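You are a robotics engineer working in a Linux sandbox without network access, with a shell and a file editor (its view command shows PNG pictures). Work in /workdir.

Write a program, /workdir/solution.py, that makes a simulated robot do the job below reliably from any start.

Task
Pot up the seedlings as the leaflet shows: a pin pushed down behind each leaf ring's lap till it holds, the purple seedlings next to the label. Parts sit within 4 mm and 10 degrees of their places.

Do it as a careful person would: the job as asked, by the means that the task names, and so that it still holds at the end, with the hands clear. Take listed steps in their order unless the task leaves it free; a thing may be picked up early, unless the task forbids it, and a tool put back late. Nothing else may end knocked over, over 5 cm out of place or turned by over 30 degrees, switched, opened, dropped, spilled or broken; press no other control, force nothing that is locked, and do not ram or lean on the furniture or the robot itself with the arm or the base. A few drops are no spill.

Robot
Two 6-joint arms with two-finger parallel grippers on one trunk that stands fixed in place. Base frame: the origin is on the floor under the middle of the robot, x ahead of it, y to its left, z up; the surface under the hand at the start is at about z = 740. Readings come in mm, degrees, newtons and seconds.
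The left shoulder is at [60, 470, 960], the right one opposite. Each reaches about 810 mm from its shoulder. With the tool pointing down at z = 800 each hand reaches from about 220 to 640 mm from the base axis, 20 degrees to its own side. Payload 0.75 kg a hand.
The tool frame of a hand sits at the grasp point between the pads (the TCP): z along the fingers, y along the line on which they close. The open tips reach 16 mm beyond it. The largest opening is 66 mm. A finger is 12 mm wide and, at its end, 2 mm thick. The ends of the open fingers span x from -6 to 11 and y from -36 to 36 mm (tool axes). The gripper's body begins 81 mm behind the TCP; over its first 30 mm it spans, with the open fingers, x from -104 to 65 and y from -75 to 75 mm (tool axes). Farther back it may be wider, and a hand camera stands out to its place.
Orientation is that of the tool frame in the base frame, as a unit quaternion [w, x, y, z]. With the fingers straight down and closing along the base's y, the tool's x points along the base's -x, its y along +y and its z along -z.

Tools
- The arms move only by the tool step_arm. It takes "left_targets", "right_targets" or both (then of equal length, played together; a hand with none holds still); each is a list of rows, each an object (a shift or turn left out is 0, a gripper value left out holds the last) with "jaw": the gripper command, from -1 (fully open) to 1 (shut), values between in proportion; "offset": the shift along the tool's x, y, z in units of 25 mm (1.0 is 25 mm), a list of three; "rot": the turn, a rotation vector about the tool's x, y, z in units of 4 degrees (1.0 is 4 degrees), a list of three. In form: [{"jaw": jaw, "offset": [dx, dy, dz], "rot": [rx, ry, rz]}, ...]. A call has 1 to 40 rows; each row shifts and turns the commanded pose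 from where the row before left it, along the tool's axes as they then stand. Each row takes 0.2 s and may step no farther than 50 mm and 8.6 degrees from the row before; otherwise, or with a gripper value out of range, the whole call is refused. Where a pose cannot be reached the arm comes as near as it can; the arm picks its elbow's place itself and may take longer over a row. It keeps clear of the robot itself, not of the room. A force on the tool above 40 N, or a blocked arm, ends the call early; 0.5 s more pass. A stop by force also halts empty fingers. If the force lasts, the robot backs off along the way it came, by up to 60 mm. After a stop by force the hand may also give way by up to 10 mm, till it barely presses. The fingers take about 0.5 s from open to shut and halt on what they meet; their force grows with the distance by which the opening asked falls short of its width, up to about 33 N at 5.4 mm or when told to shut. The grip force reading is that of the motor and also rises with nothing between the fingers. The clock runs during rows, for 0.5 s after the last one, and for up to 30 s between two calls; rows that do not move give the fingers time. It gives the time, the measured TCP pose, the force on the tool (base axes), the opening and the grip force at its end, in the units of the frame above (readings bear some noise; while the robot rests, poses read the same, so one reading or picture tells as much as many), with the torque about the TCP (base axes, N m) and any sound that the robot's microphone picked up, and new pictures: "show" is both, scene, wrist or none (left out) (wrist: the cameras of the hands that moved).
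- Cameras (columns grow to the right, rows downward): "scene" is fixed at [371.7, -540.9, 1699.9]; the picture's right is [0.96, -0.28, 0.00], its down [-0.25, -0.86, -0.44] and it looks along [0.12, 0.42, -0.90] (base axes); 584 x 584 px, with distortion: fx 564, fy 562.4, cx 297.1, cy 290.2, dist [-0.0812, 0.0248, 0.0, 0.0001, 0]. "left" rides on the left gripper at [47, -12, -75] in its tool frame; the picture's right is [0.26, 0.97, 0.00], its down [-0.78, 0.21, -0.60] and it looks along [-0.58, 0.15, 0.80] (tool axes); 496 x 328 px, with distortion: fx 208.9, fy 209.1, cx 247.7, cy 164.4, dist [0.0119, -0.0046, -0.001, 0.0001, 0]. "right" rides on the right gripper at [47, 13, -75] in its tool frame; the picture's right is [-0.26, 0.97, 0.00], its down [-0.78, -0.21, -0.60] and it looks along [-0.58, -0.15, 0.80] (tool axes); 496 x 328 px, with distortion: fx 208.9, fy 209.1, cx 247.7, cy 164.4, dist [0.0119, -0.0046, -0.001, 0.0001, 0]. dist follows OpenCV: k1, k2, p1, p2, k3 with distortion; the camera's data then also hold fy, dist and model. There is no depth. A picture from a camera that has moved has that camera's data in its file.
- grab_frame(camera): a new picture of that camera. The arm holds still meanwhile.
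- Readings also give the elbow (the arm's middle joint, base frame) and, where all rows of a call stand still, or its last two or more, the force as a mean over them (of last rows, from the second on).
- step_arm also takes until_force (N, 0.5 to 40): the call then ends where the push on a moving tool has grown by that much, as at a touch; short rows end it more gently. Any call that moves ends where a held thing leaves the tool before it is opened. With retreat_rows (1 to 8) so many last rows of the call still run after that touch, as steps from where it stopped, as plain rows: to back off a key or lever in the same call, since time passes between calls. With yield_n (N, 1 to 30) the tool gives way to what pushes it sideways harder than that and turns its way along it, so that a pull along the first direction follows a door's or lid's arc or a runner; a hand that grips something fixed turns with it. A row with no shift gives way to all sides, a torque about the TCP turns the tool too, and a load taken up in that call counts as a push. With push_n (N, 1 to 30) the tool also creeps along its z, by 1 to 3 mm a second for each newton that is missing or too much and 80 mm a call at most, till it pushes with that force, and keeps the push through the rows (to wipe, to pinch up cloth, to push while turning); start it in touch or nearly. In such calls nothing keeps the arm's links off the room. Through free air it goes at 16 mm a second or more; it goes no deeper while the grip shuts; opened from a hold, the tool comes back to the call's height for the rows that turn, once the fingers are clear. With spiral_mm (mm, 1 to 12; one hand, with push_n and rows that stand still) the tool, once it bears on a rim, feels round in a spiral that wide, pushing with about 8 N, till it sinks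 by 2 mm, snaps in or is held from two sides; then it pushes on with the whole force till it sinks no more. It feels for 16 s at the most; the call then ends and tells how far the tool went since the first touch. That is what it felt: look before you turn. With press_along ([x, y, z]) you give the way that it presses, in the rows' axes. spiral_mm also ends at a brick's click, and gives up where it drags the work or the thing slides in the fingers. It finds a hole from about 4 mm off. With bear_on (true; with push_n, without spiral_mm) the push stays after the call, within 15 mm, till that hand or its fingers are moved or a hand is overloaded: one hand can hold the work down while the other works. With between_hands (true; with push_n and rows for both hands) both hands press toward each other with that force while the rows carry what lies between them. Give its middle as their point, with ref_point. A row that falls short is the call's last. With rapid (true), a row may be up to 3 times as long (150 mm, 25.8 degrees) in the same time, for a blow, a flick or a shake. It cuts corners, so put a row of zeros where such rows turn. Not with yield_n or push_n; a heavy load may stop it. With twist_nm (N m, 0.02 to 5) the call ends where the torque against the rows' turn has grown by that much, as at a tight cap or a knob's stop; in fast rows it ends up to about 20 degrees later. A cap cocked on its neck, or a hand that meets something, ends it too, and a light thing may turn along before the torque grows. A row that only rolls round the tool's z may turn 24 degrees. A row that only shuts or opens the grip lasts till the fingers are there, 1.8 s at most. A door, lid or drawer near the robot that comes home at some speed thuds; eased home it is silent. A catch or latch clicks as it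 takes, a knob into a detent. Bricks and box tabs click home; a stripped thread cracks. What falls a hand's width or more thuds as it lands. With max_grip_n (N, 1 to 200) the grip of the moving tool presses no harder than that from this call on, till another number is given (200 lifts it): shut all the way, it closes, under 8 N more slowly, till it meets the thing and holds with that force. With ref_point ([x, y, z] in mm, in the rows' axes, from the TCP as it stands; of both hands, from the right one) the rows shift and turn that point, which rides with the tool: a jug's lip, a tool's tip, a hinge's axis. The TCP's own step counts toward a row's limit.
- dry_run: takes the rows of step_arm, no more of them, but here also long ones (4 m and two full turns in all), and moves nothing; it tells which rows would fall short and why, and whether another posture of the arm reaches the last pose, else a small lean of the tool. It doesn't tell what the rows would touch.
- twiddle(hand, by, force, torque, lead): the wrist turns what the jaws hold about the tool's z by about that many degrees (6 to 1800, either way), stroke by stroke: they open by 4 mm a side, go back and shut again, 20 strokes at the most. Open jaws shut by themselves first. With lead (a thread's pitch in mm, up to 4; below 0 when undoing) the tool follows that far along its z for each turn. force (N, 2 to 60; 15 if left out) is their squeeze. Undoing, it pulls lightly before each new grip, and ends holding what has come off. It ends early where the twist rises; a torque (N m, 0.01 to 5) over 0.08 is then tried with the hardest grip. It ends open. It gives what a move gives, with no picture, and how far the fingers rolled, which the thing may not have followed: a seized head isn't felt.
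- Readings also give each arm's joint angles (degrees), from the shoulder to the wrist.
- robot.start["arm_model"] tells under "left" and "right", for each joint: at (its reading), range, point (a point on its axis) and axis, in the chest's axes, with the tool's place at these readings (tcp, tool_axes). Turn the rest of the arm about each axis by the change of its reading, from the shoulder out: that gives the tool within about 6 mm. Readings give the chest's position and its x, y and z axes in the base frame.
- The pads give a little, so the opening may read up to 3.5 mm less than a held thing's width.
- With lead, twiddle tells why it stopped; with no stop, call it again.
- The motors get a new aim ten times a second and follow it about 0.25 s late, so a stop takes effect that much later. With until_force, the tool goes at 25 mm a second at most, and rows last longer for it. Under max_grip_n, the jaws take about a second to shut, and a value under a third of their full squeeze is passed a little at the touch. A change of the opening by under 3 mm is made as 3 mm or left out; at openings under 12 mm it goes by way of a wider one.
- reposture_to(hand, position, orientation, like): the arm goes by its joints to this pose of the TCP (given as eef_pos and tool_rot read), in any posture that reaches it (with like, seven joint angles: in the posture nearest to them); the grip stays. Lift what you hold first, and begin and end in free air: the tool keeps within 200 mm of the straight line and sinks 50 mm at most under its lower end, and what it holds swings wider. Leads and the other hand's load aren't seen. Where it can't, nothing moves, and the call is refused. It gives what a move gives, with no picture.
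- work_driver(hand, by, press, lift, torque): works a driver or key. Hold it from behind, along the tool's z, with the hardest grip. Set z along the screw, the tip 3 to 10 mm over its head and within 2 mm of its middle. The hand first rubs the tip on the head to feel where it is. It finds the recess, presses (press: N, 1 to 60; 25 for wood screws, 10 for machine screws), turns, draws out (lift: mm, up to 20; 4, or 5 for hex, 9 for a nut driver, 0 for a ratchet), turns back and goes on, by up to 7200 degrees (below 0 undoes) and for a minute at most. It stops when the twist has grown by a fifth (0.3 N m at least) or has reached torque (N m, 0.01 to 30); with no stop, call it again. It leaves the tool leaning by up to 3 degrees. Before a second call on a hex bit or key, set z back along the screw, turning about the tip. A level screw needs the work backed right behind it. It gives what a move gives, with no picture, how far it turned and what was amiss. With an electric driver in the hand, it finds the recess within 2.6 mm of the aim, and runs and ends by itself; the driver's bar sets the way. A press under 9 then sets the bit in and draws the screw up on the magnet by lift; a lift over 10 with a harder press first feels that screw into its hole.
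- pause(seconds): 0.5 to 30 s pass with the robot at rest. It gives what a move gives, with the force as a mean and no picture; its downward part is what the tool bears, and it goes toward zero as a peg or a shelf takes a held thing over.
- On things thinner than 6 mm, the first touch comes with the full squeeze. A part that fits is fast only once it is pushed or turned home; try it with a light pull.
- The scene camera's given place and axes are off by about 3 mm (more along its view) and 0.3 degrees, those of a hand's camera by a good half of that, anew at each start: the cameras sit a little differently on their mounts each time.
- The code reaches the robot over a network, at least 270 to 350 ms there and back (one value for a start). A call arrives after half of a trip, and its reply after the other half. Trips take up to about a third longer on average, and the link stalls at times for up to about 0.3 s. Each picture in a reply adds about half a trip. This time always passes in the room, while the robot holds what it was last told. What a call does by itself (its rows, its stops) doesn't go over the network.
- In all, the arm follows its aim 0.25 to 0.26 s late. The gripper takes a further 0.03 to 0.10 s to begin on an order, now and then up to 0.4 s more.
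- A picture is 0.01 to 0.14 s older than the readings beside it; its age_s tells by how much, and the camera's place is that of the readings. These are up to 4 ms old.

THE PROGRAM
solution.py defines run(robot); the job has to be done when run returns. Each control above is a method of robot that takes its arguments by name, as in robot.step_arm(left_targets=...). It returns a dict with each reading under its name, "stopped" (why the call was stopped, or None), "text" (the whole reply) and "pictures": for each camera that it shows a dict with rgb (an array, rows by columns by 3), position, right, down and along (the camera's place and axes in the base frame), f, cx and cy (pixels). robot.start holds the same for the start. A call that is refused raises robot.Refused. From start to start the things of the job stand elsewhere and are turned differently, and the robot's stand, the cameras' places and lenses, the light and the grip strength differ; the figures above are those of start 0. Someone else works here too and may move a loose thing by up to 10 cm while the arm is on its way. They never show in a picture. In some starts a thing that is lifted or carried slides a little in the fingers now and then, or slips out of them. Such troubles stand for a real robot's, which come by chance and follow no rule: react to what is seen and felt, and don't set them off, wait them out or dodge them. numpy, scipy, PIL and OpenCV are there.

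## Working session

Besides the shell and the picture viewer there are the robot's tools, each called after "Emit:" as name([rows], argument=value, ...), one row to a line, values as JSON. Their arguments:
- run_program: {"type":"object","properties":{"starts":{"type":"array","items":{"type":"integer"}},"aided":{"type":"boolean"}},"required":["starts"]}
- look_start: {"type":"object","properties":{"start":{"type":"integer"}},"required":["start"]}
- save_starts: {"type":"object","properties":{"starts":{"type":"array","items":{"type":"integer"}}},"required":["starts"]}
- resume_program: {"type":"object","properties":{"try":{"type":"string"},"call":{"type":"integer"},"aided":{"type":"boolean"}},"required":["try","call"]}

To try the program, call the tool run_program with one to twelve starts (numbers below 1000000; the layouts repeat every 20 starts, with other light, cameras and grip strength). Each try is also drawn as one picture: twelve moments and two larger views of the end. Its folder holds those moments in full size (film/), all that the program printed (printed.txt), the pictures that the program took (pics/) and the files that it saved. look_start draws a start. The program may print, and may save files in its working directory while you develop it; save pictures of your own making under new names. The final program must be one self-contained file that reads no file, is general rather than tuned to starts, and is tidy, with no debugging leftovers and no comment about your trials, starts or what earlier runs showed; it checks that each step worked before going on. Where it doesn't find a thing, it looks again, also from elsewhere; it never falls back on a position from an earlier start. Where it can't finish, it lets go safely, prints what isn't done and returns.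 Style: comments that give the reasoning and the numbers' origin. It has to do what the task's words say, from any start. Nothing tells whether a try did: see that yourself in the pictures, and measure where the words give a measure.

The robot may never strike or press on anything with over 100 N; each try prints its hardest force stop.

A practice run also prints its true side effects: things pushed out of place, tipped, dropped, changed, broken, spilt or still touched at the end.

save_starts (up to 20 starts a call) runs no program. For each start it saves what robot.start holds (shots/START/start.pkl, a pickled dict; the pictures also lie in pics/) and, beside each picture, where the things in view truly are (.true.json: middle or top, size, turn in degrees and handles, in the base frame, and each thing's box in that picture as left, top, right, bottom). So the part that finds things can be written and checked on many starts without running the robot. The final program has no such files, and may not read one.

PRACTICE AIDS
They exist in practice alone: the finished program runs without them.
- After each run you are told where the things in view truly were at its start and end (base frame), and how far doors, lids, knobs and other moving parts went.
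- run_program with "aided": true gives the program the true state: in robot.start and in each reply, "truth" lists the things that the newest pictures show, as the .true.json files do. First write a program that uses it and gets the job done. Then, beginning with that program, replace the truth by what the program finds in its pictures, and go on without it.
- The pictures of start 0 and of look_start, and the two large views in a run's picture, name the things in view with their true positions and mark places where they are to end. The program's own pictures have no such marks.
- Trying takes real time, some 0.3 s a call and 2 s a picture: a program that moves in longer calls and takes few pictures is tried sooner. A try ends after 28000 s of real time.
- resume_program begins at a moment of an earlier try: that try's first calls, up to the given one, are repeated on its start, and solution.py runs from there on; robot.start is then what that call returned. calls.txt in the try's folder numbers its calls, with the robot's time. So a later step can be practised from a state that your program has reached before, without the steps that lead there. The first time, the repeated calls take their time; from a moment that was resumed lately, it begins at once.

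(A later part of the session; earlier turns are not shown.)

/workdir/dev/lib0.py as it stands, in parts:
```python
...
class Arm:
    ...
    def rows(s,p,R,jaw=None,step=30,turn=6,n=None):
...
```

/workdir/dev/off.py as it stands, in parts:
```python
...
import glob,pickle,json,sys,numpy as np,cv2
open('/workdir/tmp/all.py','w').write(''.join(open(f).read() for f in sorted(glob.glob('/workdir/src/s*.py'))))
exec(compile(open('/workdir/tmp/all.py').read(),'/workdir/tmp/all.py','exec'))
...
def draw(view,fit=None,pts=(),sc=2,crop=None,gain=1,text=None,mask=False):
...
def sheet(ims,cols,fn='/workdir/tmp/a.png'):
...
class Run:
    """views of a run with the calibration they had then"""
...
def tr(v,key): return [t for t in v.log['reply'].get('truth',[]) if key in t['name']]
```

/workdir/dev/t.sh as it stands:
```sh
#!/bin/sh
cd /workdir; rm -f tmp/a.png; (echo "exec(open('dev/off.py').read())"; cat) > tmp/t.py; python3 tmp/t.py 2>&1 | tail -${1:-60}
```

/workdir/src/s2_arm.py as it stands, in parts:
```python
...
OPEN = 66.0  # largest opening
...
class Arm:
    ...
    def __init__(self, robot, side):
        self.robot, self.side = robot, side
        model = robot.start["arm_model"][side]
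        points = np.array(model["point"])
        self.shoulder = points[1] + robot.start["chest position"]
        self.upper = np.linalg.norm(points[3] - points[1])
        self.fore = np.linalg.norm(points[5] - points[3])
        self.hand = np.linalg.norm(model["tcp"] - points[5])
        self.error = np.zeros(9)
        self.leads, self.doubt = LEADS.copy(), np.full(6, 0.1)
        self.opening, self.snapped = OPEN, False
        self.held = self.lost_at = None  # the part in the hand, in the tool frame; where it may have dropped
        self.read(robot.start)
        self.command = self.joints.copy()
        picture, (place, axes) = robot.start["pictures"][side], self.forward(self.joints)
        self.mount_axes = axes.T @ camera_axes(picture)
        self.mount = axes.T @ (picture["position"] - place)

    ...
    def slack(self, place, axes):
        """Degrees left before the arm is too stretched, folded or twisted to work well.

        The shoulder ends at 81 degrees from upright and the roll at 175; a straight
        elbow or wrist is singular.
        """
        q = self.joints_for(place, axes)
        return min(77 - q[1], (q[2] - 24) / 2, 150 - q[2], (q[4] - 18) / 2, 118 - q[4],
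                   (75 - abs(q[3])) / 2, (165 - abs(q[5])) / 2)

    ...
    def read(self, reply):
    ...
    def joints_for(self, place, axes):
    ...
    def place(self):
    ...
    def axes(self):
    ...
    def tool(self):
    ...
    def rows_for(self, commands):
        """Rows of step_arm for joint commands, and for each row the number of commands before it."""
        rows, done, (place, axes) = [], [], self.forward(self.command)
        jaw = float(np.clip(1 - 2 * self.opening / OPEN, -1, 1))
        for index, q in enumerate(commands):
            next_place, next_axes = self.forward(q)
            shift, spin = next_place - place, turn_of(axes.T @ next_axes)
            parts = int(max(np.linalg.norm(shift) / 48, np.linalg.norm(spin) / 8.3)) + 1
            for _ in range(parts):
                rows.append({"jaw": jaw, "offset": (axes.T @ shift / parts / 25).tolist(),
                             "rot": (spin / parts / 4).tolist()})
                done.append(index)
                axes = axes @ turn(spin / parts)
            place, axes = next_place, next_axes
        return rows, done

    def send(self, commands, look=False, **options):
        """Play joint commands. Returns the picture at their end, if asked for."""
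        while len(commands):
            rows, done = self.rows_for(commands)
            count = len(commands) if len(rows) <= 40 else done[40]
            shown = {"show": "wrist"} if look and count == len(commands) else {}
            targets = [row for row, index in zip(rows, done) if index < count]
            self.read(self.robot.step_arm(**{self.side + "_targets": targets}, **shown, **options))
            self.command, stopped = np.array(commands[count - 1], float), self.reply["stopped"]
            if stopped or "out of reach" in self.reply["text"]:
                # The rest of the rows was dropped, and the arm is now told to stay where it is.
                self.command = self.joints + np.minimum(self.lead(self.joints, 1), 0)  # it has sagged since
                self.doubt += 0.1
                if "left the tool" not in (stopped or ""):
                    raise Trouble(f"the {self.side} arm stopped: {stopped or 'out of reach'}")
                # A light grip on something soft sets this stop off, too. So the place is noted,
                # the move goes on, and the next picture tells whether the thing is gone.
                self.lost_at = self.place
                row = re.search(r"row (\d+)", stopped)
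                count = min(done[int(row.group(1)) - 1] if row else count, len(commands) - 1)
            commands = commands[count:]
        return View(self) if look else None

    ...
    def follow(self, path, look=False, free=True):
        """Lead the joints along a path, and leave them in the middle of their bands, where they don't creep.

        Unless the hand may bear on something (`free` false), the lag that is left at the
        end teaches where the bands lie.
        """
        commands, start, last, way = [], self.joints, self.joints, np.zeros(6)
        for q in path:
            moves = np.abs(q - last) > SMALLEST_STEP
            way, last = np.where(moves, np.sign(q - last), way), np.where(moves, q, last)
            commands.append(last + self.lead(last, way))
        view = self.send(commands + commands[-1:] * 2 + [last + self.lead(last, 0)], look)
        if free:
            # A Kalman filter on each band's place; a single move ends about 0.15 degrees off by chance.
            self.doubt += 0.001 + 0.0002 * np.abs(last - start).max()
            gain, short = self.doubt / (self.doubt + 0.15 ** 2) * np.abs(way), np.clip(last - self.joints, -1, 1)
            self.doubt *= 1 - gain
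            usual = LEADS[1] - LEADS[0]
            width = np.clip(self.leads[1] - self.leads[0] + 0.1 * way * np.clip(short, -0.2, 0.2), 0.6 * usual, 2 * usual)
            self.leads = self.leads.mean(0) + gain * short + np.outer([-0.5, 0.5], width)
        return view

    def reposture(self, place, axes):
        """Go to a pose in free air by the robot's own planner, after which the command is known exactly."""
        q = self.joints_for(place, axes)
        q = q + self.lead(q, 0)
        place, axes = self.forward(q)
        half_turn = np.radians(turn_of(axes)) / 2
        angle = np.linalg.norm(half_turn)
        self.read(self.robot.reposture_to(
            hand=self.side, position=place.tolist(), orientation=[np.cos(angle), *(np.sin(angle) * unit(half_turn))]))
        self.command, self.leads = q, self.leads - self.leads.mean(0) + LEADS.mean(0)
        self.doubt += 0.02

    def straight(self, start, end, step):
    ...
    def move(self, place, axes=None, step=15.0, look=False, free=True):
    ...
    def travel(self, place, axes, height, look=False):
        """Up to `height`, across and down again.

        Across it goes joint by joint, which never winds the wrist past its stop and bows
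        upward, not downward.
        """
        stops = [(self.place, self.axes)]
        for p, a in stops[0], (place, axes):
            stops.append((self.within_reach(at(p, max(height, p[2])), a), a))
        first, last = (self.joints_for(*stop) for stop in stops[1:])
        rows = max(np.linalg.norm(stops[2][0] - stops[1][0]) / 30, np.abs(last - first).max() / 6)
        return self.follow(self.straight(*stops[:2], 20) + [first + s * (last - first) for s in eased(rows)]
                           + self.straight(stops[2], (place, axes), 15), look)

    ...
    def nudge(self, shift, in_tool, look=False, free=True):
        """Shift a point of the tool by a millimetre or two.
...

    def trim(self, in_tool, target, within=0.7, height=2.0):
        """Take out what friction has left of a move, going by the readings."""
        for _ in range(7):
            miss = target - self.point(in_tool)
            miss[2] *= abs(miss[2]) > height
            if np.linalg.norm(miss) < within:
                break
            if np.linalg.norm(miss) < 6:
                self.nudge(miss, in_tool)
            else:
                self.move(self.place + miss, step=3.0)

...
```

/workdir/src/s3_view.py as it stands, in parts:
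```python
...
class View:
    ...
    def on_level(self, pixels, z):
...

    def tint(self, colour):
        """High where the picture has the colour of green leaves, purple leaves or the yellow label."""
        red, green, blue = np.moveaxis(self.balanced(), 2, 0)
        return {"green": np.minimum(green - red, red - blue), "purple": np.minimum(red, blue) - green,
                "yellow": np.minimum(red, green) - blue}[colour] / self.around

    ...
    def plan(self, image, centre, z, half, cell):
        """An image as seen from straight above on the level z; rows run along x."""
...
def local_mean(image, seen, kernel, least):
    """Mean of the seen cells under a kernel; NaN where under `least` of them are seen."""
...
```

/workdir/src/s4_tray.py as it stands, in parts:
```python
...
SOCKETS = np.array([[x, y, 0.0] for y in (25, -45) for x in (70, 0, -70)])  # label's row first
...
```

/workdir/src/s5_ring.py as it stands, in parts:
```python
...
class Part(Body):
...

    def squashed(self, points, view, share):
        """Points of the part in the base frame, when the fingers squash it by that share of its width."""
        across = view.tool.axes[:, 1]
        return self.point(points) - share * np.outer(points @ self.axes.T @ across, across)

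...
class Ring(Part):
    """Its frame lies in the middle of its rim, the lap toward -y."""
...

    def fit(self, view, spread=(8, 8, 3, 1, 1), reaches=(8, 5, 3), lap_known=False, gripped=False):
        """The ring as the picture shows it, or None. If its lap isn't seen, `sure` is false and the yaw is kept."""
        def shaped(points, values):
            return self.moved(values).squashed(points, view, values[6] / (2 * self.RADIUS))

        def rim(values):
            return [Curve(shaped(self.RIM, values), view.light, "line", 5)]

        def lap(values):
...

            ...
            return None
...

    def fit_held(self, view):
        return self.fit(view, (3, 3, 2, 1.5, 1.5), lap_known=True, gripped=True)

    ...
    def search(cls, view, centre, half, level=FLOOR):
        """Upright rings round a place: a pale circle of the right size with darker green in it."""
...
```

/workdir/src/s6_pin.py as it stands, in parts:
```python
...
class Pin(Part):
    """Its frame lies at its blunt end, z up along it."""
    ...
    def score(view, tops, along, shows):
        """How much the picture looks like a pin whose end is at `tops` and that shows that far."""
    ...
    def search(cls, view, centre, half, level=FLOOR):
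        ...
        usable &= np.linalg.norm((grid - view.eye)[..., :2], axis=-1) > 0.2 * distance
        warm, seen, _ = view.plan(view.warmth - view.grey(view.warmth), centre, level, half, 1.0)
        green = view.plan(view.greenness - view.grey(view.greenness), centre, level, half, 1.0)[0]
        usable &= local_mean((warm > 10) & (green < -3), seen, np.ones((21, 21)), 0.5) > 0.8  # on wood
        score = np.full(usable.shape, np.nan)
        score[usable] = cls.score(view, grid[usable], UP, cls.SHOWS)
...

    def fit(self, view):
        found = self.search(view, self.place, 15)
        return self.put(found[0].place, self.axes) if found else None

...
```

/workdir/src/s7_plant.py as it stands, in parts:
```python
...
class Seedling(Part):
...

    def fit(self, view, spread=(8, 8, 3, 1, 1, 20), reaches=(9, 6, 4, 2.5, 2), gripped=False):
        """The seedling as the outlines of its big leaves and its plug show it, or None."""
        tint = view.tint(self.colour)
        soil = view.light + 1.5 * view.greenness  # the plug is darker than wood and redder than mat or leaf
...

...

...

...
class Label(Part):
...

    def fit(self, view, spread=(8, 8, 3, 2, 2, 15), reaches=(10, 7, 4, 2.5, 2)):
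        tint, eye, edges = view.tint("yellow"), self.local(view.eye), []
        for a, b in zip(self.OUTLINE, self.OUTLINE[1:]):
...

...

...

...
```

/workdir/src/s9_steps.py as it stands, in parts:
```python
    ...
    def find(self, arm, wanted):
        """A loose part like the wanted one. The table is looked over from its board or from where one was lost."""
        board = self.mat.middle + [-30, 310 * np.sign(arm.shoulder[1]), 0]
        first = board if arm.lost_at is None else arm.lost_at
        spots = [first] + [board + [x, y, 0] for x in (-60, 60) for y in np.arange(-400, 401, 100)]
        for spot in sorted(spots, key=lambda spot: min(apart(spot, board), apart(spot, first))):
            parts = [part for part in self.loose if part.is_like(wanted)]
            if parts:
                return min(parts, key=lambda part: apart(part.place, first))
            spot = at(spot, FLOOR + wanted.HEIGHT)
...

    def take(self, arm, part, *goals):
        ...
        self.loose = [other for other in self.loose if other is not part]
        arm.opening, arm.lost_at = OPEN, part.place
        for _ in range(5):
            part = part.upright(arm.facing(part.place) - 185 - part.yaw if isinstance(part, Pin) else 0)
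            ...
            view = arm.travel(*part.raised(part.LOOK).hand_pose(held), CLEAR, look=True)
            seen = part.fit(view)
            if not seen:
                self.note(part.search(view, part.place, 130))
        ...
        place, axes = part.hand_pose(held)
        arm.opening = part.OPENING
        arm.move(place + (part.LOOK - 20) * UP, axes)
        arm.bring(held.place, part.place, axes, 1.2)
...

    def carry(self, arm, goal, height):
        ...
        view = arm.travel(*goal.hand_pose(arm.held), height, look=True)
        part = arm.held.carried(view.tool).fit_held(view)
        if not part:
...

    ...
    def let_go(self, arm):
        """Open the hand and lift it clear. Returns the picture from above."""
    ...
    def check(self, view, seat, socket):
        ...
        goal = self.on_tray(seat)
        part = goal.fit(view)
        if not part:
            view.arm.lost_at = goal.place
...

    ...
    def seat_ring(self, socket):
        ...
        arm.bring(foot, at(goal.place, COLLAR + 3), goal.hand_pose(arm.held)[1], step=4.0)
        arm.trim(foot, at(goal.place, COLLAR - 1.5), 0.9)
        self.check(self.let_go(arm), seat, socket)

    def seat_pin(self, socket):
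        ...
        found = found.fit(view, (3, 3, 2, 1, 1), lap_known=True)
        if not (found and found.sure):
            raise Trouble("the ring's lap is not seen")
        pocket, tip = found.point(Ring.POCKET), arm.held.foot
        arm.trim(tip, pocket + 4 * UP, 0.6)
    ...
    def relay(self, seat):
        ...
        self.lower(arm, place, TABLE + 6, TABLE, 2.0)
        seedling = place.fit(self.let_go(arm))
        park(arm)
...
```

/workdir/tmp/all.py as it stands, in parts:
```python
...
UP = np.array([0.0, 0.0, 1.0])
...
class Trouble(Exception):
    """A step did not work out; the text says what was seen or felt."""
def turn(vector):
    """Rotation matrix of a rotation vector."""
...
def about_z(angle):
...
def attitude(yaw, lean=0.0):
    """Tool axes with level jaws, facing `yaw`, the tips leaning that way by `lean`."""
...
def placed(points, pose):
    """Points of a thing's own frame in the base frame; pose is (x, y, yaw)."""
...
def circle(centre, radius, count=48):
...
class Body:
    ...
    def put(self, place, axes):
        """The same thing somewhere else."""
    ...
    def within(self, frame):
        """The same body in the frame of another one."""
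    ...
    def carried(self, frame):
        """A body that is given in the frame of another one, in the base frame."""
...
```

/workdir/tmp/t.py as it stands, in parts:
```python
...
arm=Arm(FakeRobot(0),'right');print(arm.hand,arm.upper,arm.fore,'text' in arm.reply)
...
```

View /workdir/runs/031_start0/film.png

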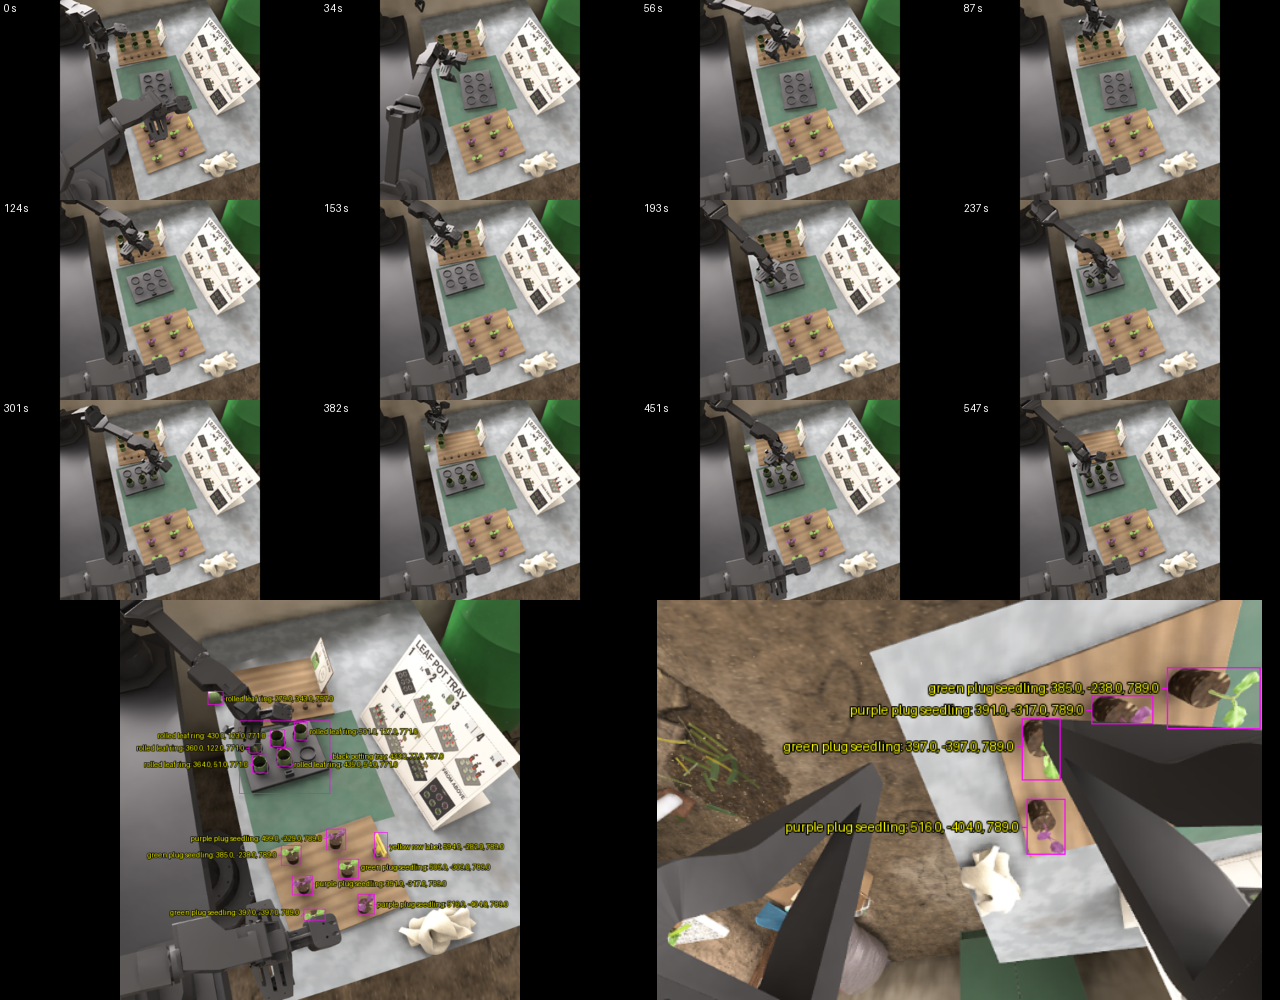

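```bash
cd /workdir && grep -n "t=29[0-9]\|t=30[0-8]" runs/031_start0/moves.txt | cut -c1-200; dev/t.sh <<'E'
R=Run('031_start0');R7=Run('031_start7')
ims=[draw(R[n],sc=1.3,text=n,gain=1.3) for n in (34,35,38,43,72)]+[draw(R7[len(R7.log)-1],sc=1.3,gain=1.3,text='7')]
sheet(ims,2)
E
tail -22 runs/031_start7/dbg.txt | cut -c1-200
```

```text
70:t=291 l want [ 0.    0.24  0.    0.08 -0.01  0.  ] short [ 0.02 -0.46  1.39 -0.02 -1.21  0.06] mid [ 0.02 -0.67 -0.43 -0.56  0.   -0.09]
71:t=292 l want [ 0.    0.23  0.    0.03 -0.08  0.  ] short [ 0.01  0.06 -0.03 -0.02 -0.13  0.02] mid [ 0.02 -0.66 -0.43 -0.56 -0.04 -0.09]
72:t=294 l want [ 0.    0.48  0.   -0.01 -0.53  0.  ] short [-0.    0.43 -0.13 -0.02  0.13 -0.01] mid [ 0.02 -0.56 -0.43 -0.56 -0.01 -0.09]
73:t=296 l want [ 0.    0.36  0.   -0.03  0.02  0.  ] short [-0.    0.34 -0.86 -0.01  0.44 -0.01] mid [ 0.02 -0.48 -0.43 -0.56 -0.01 -0.09]
74:t=297 l want [ 0.    0.    0.   -0.01 -0.34  0.  ] short [-0.01 -0.03  1.08  0.06 -0.77 -0.12] mid [ 0.02 -0.48 -0.43 -0.56 -0.21 -0.09]
75:t=299 l want [0.   0.41 0.   0.02 0.17 0.  ] short [-0.02 -0.38  1.21  0.07 -0.81  0.09] mid [ 0.02 -0.58 -0.43 -0.56 -0.4  -0.09]
76:t=301 l want [0.   0.21 0.   0.03 0.14 0.  ] short [ 0.02  0.15  0.16 -0.11  0.12 -0.05] mid [ 0.02 -0.54 -0.43 -0.56 -0.38 -0.09]
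77:t=302 l want [ 0.    0.23  0.   -0.06  0.25  0.  ] short [ 0.02 -0.08  0.15  0.    0.19  0.  ] mid [ 0.02 -0.56 -0.43 -0.56 -0.34 -0.09]
78:t=304 l want [0.   0.   0.   0.05 0.3  0.  ] short [-0.   -0.21  1.83 -0.16 -1.02  0.06] mid [ 0.02 -0.56 -0.43 -0.61 -0.54 -0.09]
79:t=308 l want [ 0.   -2.2  -5.24  0.03  7.43 -0.15] short [-0.01  0.03  1.27  0.19 -0.29  0.04] mid [ 0.02 -0.55  0.04 -0.61 -0.61 -0.05]
  view 49 _follow/let_go/seat_ring/attempt t=429
check ('ring', 5, (array([-68.9, -45.6, 788.6]), 0.5, 0.2), 'true', ([496.0, 157.0, 771.0], -179.0, 0))
CHECKPOINT ring t=429.4
## pin 0 t=429
  view 50 _follow/look_at/find t=434
find ('pin', None, (array([602.3, 517.7, 788. ]), 0.0, 0.0), 1)
  view 51 _follow/take/seat_pin t=440
take TROUBLE the pin is no longer where it was
  view 52 _follow/look_at/find t=445
find ('pin', None, (array([598.3, 356.7, 788. ]), 0.0, 0.0), 1)
  view 53 _follow/take/seat_pin t=450
  view 54 _follow/take/seat_pin t=453
 trim [0.32 0.15 1.58] -> [0.32 0.15 1.58] 0.0s
take ('pin', 'at', (array([597.3, 364.7, 788. ]), 163.9, 0.0), 'true', ([593.0, 367.0, 768.0], -178.0, 2), 'lean 0', 'w', 1.3)
  view 55 _follow/carry/seat_pin t=465
carry (array([3.8, 0.7, 5.6]), array([ 1. ,  5.6, -0.3]), 'sh 0.97', 'w', 1.3)
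  view 56 _follow/look_at/see_tray/seat_pin t=469
track_tray (0.3, array([ 426.9,  107. , -179.5]))
  view 57 _follow/carry/seat_pin t=473
carry (array([3.8, 0.6, 5.6]), array([ 0.4,  0.2, -0.1]), 'sh 1.00', 'w', 1.3)
  view 58 _follow/seat_pin/attempt t=475
TROUBLE the ring's lap is not seen
```

View /workdir/tmp/a.png

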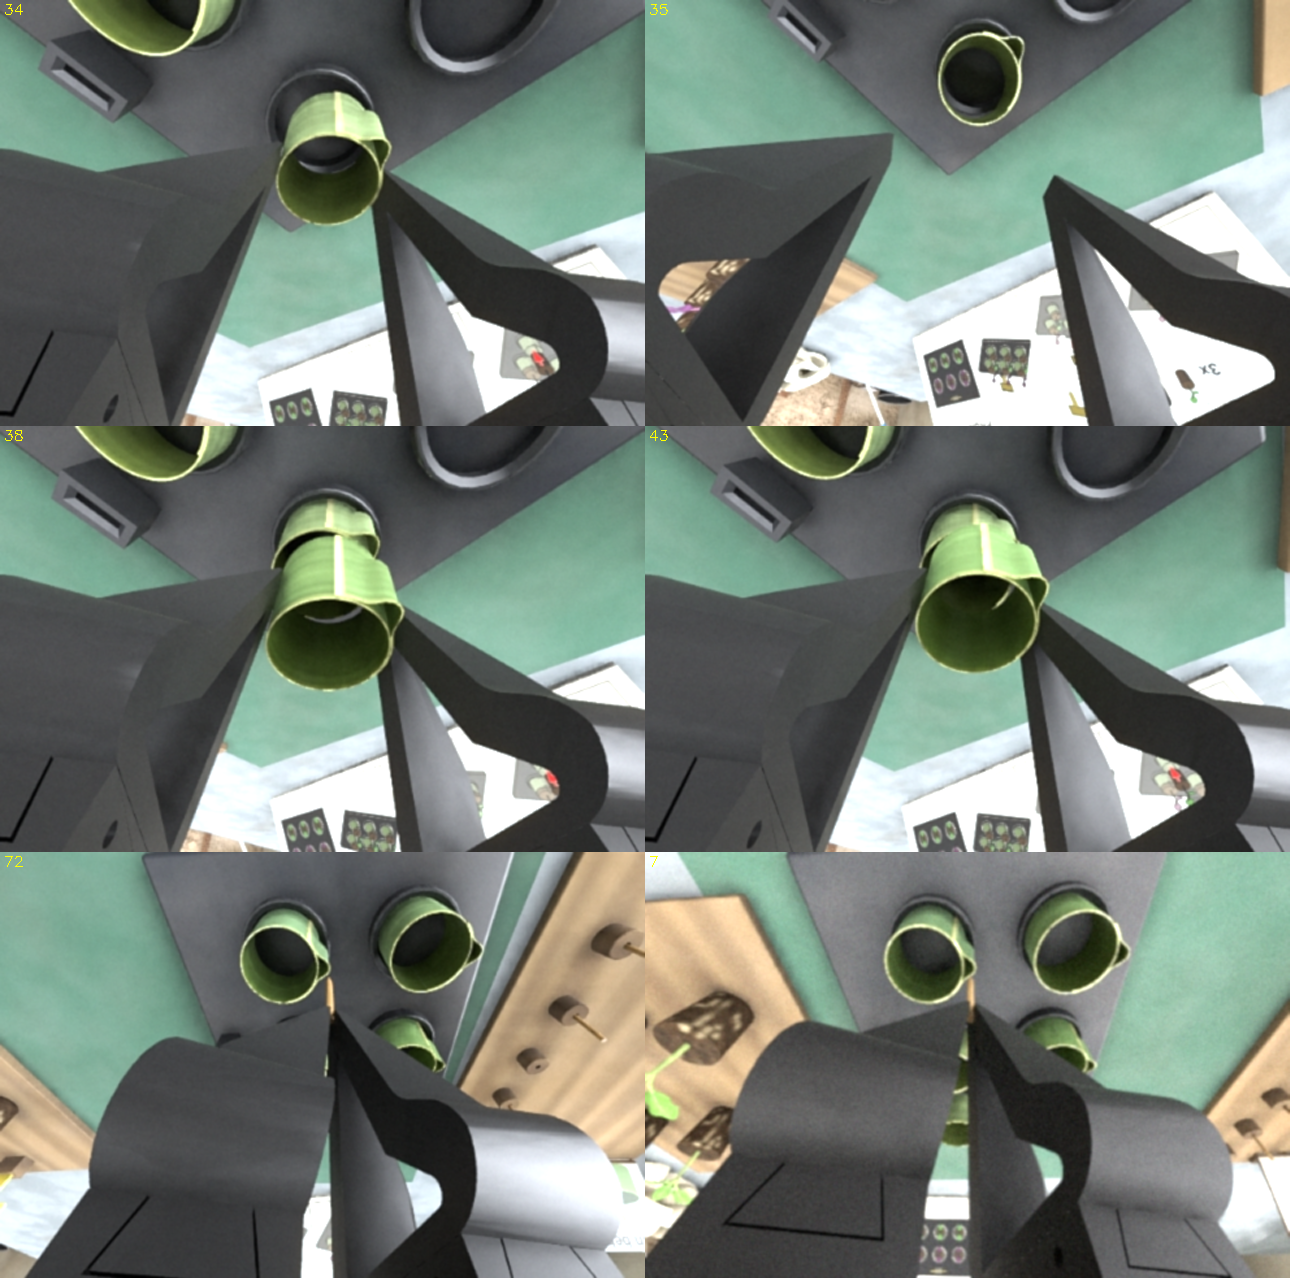

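```bash
cd /workdir && dev/t.sh <<'E'
R=Run('031_start0');R7=Run('031_start7')
v=R[35];print(tr(v,'ring')[0:6] and [(t['centre'],t['yaw'],t['tilt']) for t in tr(v,'ring')])
g=Ring(placed(SOCKETS[2]+788*UP,(430.5,75.7,-178.1)),about_z(-178.1))
for sp,re in ((8,8,3,1,1),(8,5,3)),((8,8,6,4,4),(8,5,3)),((8,8,6,4,4),(12,8,5,3,2)):
    r=g.fit(v,sp,re);print(r and (r.place-g.place,r.yaw,r.tilt,r.match.share))
ims=[]
for Rr,n in (R7,50),(R7,51),(R7,52),(R,69):
    v=Rr[n];c=v.on_level(np.array([248.,120]),788);P=Pin.search(v,c,170);print(n,c,[(p.place,Pin.score(v,p.place[None],UP,24)) for p in P])
    ims.append(draw(v,pts=[p.place for p in P],sc=1.3,text=n))
sheet(ims,2)
E
```

```text
[([373.0, 390.0, 765.0], -78.0, 0), ([370.0, 315.0, 765.0], -133.0, 0), ([504.0, 57.0, 776.0], -175.0, 20), ([364.0, 51.0, 771.0], 178.0, 0), ([539.0, 382.0, 765.0], -113.0, 0), ([435.0, 54.0, 771.0], 178.0, 0)]
None
(array([-3.56,  3.34,  4.97]), np.float64(-174.84744403176697), 8.458905744578386, np.float64(0.9452054794520548))
(array([-3.58,  3.34,  4.97]), np.float64(-174.89319255209966), 8.799581512151628, np.float64(0.9452054794520548))
50 [488.19 441.44 788.  ] [(array([602.19, 517.44, 788.  ]), array([11.77], dtype=float32))]
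51 [612.09 516.62 788.  ] []
52 [630.85 497.76 788.  ] [(array([597.85, 360.76, 788.  ]), array([12.85], dtype=float32))]
69 [484.65 287.07 788.  ] [(array([452.65, 228.07, 788.  ]), array([20.65], dtype=float32)), (array([366.65, 238.07, 788.  ]), array([17.26], dtype=float32)), (array([538.65, 224.07, 788.  ]), array([16.17], dtype=float32)), (array([495.65, 227.07, 788.  ]), array([15.25], dtype=float32))]
```

View /workdir/tmp/a.png

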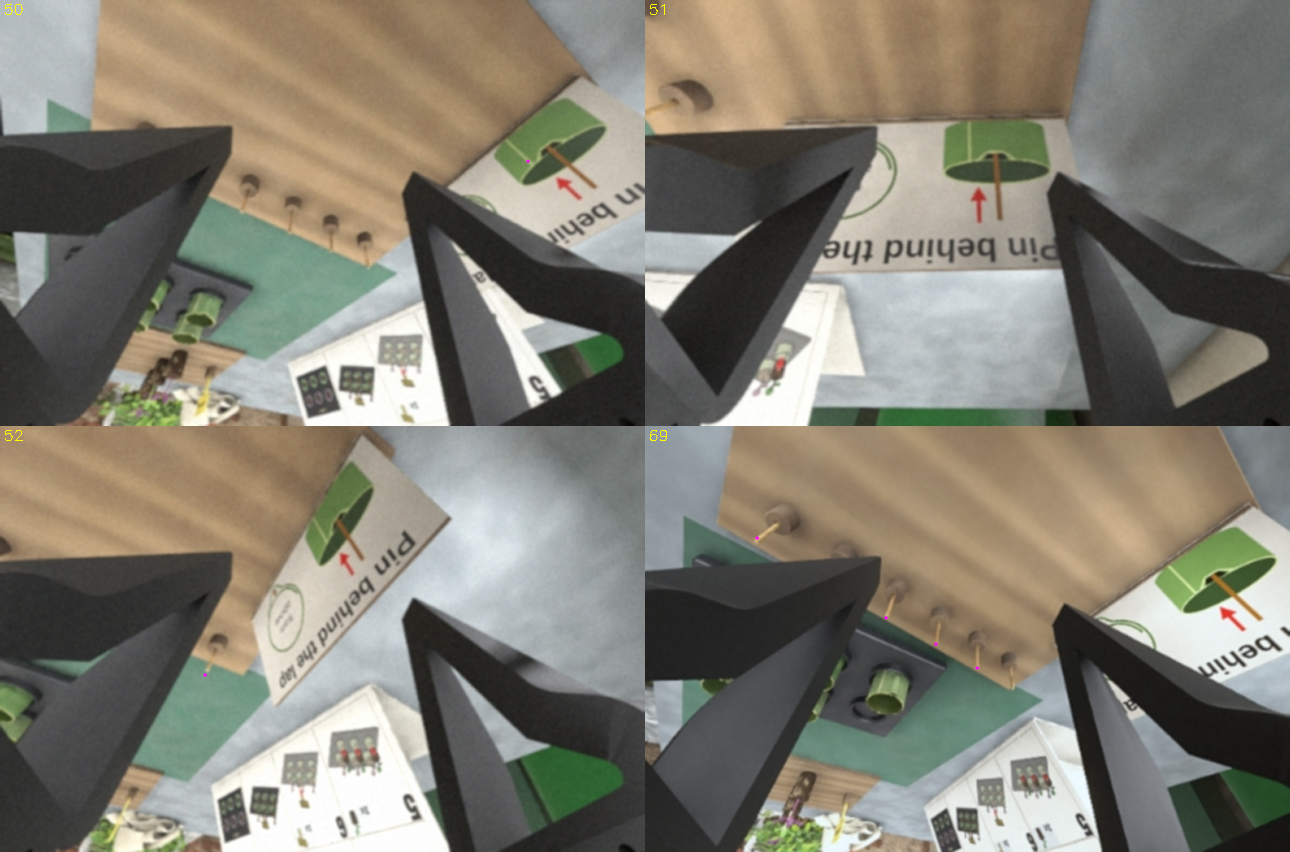

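```bash
cd /workdir && grep CHECK runs/031_start*/dbg.txt; sed -n '30,36p' runs/031_start0/calls.txt | cut -c1-200; dev/t.sh <<'E'
def holder(view,tops):
    grey=view.rgb.mean(2)
    inner=np.array([view.read(grey,tops-24*UP+d) for d in circle((0,0,0),5,8)])
    outer=np.array([view.read(grey,tops-40*UP+d) for d in circle((0,0,0),22,12)])
    return np.median(inner,0)/np.median(outer,0)
ims=[]
for name in '031_start0','031_start7','028_start0','028_start7','027_start0':
    R=Run(name)
    for n,l in enumerate(R.log):
        if 'pin' in l['tag'] or ('find' in l['tag'] and n>49):
            v=R[n]
            if v.width<60: continue
            c=v.on_level(np.array([248.,120]),788);P=Pin.search(v,c,170)
            if P: print(name,n,[(p.place[:2].round().tolist(),round(float(Pin.score(v,p.place[None],UP,24)[0])),round(float(holder(v,p.place[None])[0]),2)) for p in P])
v=Run('031_start7')[53];P=Pin.search(v,(597,364),40)
sheet([draw(v,pts=[circle(P[0].place-24*UP,8,16),circle(P[0].place-40*UP,8,16),P[0].place],sc=4,crop=(180,0,380,160))],1)
E
```

```text
runs/031_start0/dbg.txt:CHECKPOINT tray t=152.6
runs/031_start0/dbg.txt:CHECKPOINT ring t=522.2
runs/031_start7/dbg.txt:CHECKPOINT tray t=144.2
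runs/031_start7/dbg.txt:CHECKPOINT ring t=429.4
30 135.4 s step_arm
31 139.0 s step_arm
32 142.3 s step_arm
33 144.2 s step_arm
34 152.6 s step_arm
35 156.5 s step_arm
36 162.1 s step_arm
031_start0 52 [([409.0, 230.0], 20, 0.88), ([452.0, 228.0], 20, 0.84)]
031_start0 53 [([453.0, 227.0], 22, 0.82), ([497.0, 224.0], 19, 0.89)]
031_start0 54 [([365.0, 232.0], 20, 0.87)]
031_start0 59 [([408.0, 230.0], 20, 0.86), ([452.0, 227.0], 19, 0.84)]
031_start0 60 [([453.0, 227.0], 22, 0.86), ([497.0, 225.0], 18, 0.89)]
031_start0 61 [([366.0, 231.0], 19, 0.82)]
031_start0 62 [([543.0, 221.0], 16, 0.85), ([499.0, 224.0], 12, 0.9)]
031_start0 64 [([367.0, 233.0], 19, 0.78), ([411.0, 230.0], 17, 0.89), ([454.0, 228.0], 14, 0.81)]
031_start0 69 [([453.0, 228.0], 21, 0.86), ([367.0, 238.0], 17, 0.78), ([539.0, 224.0], 16, 0.84), ([496.0, 227.0], 15, 0.91)]
031_start0 70 [([409.0, 230.0], 22, 0.84), ([454.0, 228.0], 22, 0.8), ([538.0, 223.0], 18, 0.9), ([498.0, 225.0], 16, 0.9)]
031_start7 50 [([602.0, 517.0], 12, 0.87)]
031_start7 52 [([598.0, 361.0], 13, 1.05)]
031_start7 53 [([597.0, 365.0], 16, 0.84)]
031_start7 54 [([597.0, 365.0], 15, 0.86)]
Traceback (most recent call last):
  File "/workdir/tmp/t.py", line 9, in <module>
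    R=Run(name)
  File "<string>", line 51, in __init__
IndexError: list index out of range
```

View /workdir/tmp/a.png

```text
The path /workdir/tmp/a.png does not exist. Please provide a valid path.
```

```bash
cd /workdir && python3 - <<'E'
def sub(fn,*pairs):
    s=open(fn).read()
    for a,b in pairs:
        assert a in s,(fn,a)
        s=s.replace(a,b)
    open(fn,'w').write(s)
sub('src/s6_pin.py',('''        warm, seen, _ = view.plan(view.warmth - view.grey(view.warmth), centre, level, half, 1.0)
        green = view.plan(view.greenness - view.grey(view.greenness), centre, level, half, 1.0)[0]
        usable &= local_mean((warm > 10) & (green < -3), seen, np.ones((21, 21)), 0.5) > 0.8  # on wood
''','''        # Board and holder are of wood; the card next to them shows the drawing of a pin.
        for height, size in (0, 21), (cls.HEIGHT - cls.SHOWS, 11):
            wood, seen, _ = view.plan(view.wood(), centre, level + height, half, 1.0)
            usable &= local_mean(wood, seen, np.ones((size, size)), 0.5) > 0.8
'''),('''    def fit(self, view):
        found = self.search(view, self.place, 15)''','''    def fit(self, view):
        found = self.search(view, self.place, 15)'''))
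sub('src/s3_view.py',('''    def tint(self, colour):''','''    def wood(self):
        return ((self.warmth > self.grey(self.warmth) + 10) & (self.greenness < self.grey(self.greenness) - 3)).astype(np.float32)

    def tint(self, colour):'''))
sub('src/s2_arm.py',
('(q[2] - 24) / 2','(q[2] - 34) / 2'),
('''                rows.append({"jaw": jaw, "offset": (axes.T @ shift / parts / 25).tolist(),
                             "rot": (spin / parts / 4).tolist()})''','''                rows.append({"jaw": jaw, "offset": (axes.T @ shift / parts / 25).round(6).tolist(),
                             "rot": (spin / parts / 4).round(6).tolist()})'''),
('''                self.doubt += 0.1
''','''                self.doubt, self.astray = self.doubt + 0.1, True
'''),
('''self.opening, self.snapped = OPEN, False''','''self.opening, self.snapped, self.astray = OPEN, False, True'''),
('''        self.doubt += 0.02
''','''        self.doubt, self.astray = self.doubt + 0.02, False
'''),
('''            gain, short = self.doubt / (self.doubt + 0.15 ** 2) * np.abs(way), np.clip(last - self.joints, -1, 1)
''','''            short = np.clip(last - self.joints, -1, 1)
            gain = self.doubt / (self.doubt + 0.15 ** 2) * ((way != 0) | (np.abs(short) > 0.2))
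'''),
('''        first, last = (self.joints_for(*stop) for stop in stops[1:])
''','''        if self.astray and height:  # after a stop the command is known only roughly
            self.move(*stops[1])
            self.reposture(*stops[1])
            stops[0] = stops[1]
        first, last = (self.joints_for(*stop) for stop in stops[1:])
'''),
('''    def trim(self, in_tool, target, within=0.7, height=2.0):''','''    def trim(self, in_tool, target, within=0.7, height=2.0, free=True):'''),
('''                self.nudge(miss, in_tool)
            else:
                self.move(self.place + miss, step=3.0)''','''                self.nudge(miss, in_tool, free=free)
            else:
                self.move(self.place + miss, step=3.0, free=free)'''),
)
sub('src/s5_ring.py',
('''    def squashed(self''','''    def locate(self, view, gripped=False):
        """The part as a picture shows it near this pose, or None. It may have slid or tipped."""
        part = self.fit_held(view) if gripped else self.fit(view)
        if part:
            return part
        # Starts 8 mm and 15 degrees apart are close enough for the fit to catch.
        starts = itertools.product((0, -8, 8), (0,) if gripped else (0, -8, 8), (0, -8, 8), (0, -15, 15))
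        found = (self.put(self.place + view.tool.axes @ shift, turn(tip * view.tool.axes[:, 1]) @ self.axes)
                 .fit(view, gripped=gripped, loose=True) for *shift, tip in starts)
        return max(filter(None, found), key=lambda part: part.match.hit.sum(), default=None)

    def squashed(self'''),
('''    def fit(self, view, spread=(8, 8, 3, 1, 1), reaches=(8, 5, 3), lap_known=False, gripped=False):
        """The ring as the picture shows it, or None. If its lap isn't seen, `sure` is false and the yaw is kept."""
''','''    def fit(self, view, spread=(8, 8, 3, 1, 1), reaches=(8, 5, 3), lap_known=False, gripped=False, loose=False):
        """The ring as the picture shows it, or None. If its lap isn't seen, `sure` is false and the yaw is kept."""
        if loose:
            spread, reaches = (8, 8, 8, 12, 12), (10, 6, 4, 3, 2)

'''))
sub('src/s6_pin.py',('''    def fit_held(self''','''    def locate(self, view, gripped=False):
        return self.fit_held(view) if gripped else self.fit(view)

    def fit_held(self'''))
sub('src/s7_plant.py',
('''reaches=(9, 6, 4, 2.5, 2), gripped=False):
        """The seedling as the outlines of its big leaves and its plug show it, or None."""
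''','''reaches=(9, 6, 4, 2.5, 2), gripped=False, loose=False):
        """The seedling as the outlines of its big leaves and its plug show it, or None."""
        spread = (8, 8, 8, 12, 12, 20) if loose else spread
'''),
('''reaches=(10, 7, 4, 2.5, 2)):
''','''reaches=(10, 7, 4, 2.5, 2), gripped=False, loose=False):
        spread = (8, 8, 8, 15, 15, 15) if loose else spread
'''))
sub('src/s9_steps.py',
('''        board = self.mat.middle + [-30, 310 * np.sign(arm.shoulder[1]), 0]
        first = board if arm.lost_at is None else arm.lost_at
''','''        # The boards lie on both sides of the mat; the pins stand along the edge that is next to it.
        board = self.mat.middle + [-30, (240 if isinstance(wanted, Pin) else 310) * np.sign(arm.shoulder[1]), 0]
        first = board if arm.lost_at is None else arm.lost_at
'''),
('''            if parts:
                return''','''            if parts and spot is not arm.lost_at:
                return'''),
('''        arm.opening, arm.lost_at = OPEN, part.place
''','''        arm.opening, arm.lost_at = part.OPENING, part.place
'''),
('''            seen = part.fit(view)
''','''            seen = part.locate(view)
'''),
('''        arm.opening = part.OPENING
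        arm.move(place''','''        arm.move(place'''),
('''arm.held.carried(view.tool).fit_held(view)''','''arm.held.carried(view.tool).locate(view, gripped=True)'''),
('''        part = goal.fit(view)
''','''        part = goal.locate(view)
'''),
('''COLLAR - 1.5), 0.9)''','''COLLAR - 1.5), 0.9, free=False)'''),
('''        if not (found and found.sure):
            raise Trouble("the ring's lap is not seen")
''','''        if not found:
            raise Trouble("the ring is not seen")
'''),
('''        seedling = place.fit(self.let_go(arm))''','''        seedling = place.locate(self.let_go(arm))'''),
)
E
cat > dev/sub.py <<'E'
def sub(fn,*pairs):
    import glob
    fn=glob.glob('/workdir/src/'+fn+'*.py')[0] if '/' not in fn else fn
    s=open(fn).read()
    for a,b in pairs:
        assert a in s,(fn,a)
        s=s.replace(a,b)
    open(fn,'w').write(s)
E
dev/t.sh <<'E'
import time
for name in '031_start0','031_start7':
    R=Run(name)
    for n,l in enumerate(R.log):
        if 'pin' in l['tag'] or ('find' in l['tag'] and n>49):
            v=R[n]
            if v.width<60: continue
            c=v.on_level(np.array([248.,120]),788);P=Pin.search(v,c,170)
            print(n,len(P),end='; ')
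R=Run('031_start0');v=R[35];g=Ring(placed(SOCKETS[2]+788*UP,(430.5,75.7,-178.1)),about_z(-178.1));t=time.time();r=g.locate(v);print(r.place,r.yaw,r.tilt,r.sure,time.time()-t)
for n in 38,43:
    v=R[n];h=Ring(Ring.IN_HAND,attitude(125,6).T).carried(v.tool);r=h.locate(v,True);print(r and (r.within(v.tool).place,r.tilt,r.sure,r.match.share))
E
dev/mk.sh e20
```

```text
52 2; 53 2; 54 1; 59 2; 60 2; 61 1; 62 2; 63 0; 64 3; 69 4; 70 4; 50 0; 51 0; 52 1; 53 1; 54 1; [497.57  56.97 792.89] -175.64788085023454 20.11668832445676 True 1.165689468383789
(array([  1.14,  -0.04, -15.36]), 0.21243439744154516, np.False_, np.float64(1.0))
(array([  4.76,  -0.03, -10.21]), 0.4892925445080689, True, np.float64(0.9777777777777777))
built
```

Emit:
resume_program(try="031_start0", call=34, aided=true)

```text
start 0: the program ran to its end; ended at 481 s after 139 calls; force stops 0; side effects: pot tray is still touched; pot ring is still touched; picture: runs/032_start0/film.png
truly, at the start (base frame, mm): black potting tray middle [503.0, -23.0, 757.0], turned -97.0 degrees; rolled leaf ring middle [373.0, 390.0, 765.0], turned -78.0 degrees; green plug seedling middle [385.0, -238.0, 789.0], turned -86.0 degrees; rolled leaf ring middle [369.0, 315.0, 765.0], turned -133.0 degrees; green plug seedling middle [505.0, -309.0, 789.0], turned -86.0 degrees; rolled leaf ring middle [457.0, 384.0, 765.0], turned -33.0 degrees; green plug seedling middle [397.0, -397.0, 789.0], turned -86.0 degrees; rolled leaf ring middle [452.0, 308.0, 765.0], turned -88.0 degrees; purple plug seedling middle [499.0, -229.0, 789.0], turned -86.0 degrees; rolled leaf ring middle [539.0, 382.0, 765.0], turned -113.0 degrees; purple plug seedling middle [391.0, -317.0, 789.0], turned -86.0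 degrees; rolled leaf ring middle [535.0, 302.0, 765.0], turned -58.0 degrees; purple plug seedling middle [516.0, -404.0, 789.0], turned 121.0 degrees; yellow row label middle [594.0, -282.0, 789.0], turned -86.0 degrees; parts board middle [475.0, -311.0, 754.0], turned -86.0 degrees; seed cloth middle [677.0, -500.0, 764.0], its own corners [[578.0, -481.0, 754.0], [652.0, -509.0, 741.0], [769.0, -518.0, 741.0], [669.0, -460.0, 778.0]], 14% lying open
truly, at the end (base frame, mm): black potting tray middle [433.0, 77.0, 757.0], turned -177.0 degrees; rolled leaf ring middle [373.0, 390.0, 765.0], turned -78.0 degrees; green plug seedling middle [385.0, -238.0, 789.0], turned -86.0 degrees; rolled leaf ring middle [369.0, 315.0, 765.0], turned -133.0 degrees; green plug seedling middle [505.0, -309.0, 789.0], turned -86.0 degrees; rolled leaf ring middle [433.0, 53.0, 771.0], turned -179.0 degrees; green plug seedling middle [397.0, -397.0, 789.0], turned -86.0 degrees; rolled leaf ring middle [364.0, 51.0, 771.0], turned -178.0 degrees; purple plug seedling middle [499.0, -229.0, 789.0], turned -86.0 degrees; rolled leaf ring middle [539.0, 382.0, 765.0], turned -113.0 degrees; purple plug seedling middle [391.0, -317.0, 789.0], turned -86.0 degrees; rolled leaf ring middle [502.0, 58.0, 772.0], turned -178.0 degrees; purple plug seedling middle [516.0, -404.0, 789.0], turned 121.0 degrees; yellow row label middle [594.0, -282.0, 789.0], turned -86.0 degrees; parts board middle [489.0, 314.0, 786.0], turned -93.0 degrees; parts board middle [475.0, -311.0, 754.0], turned -86.0 degrees
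seat_ring 0: the ring sits 7.4 mm and 3 degrees off
seat_ring 0: the ring sits 6.9 mm and 17 degrees off
seat_ring 1: the ring sits 7.3 mm and 4 degrees off
seat_ring 2: the ring sits 7.9 mm and 17 degrees off
seat_ring 2: the left arm stopped: out of reach
```

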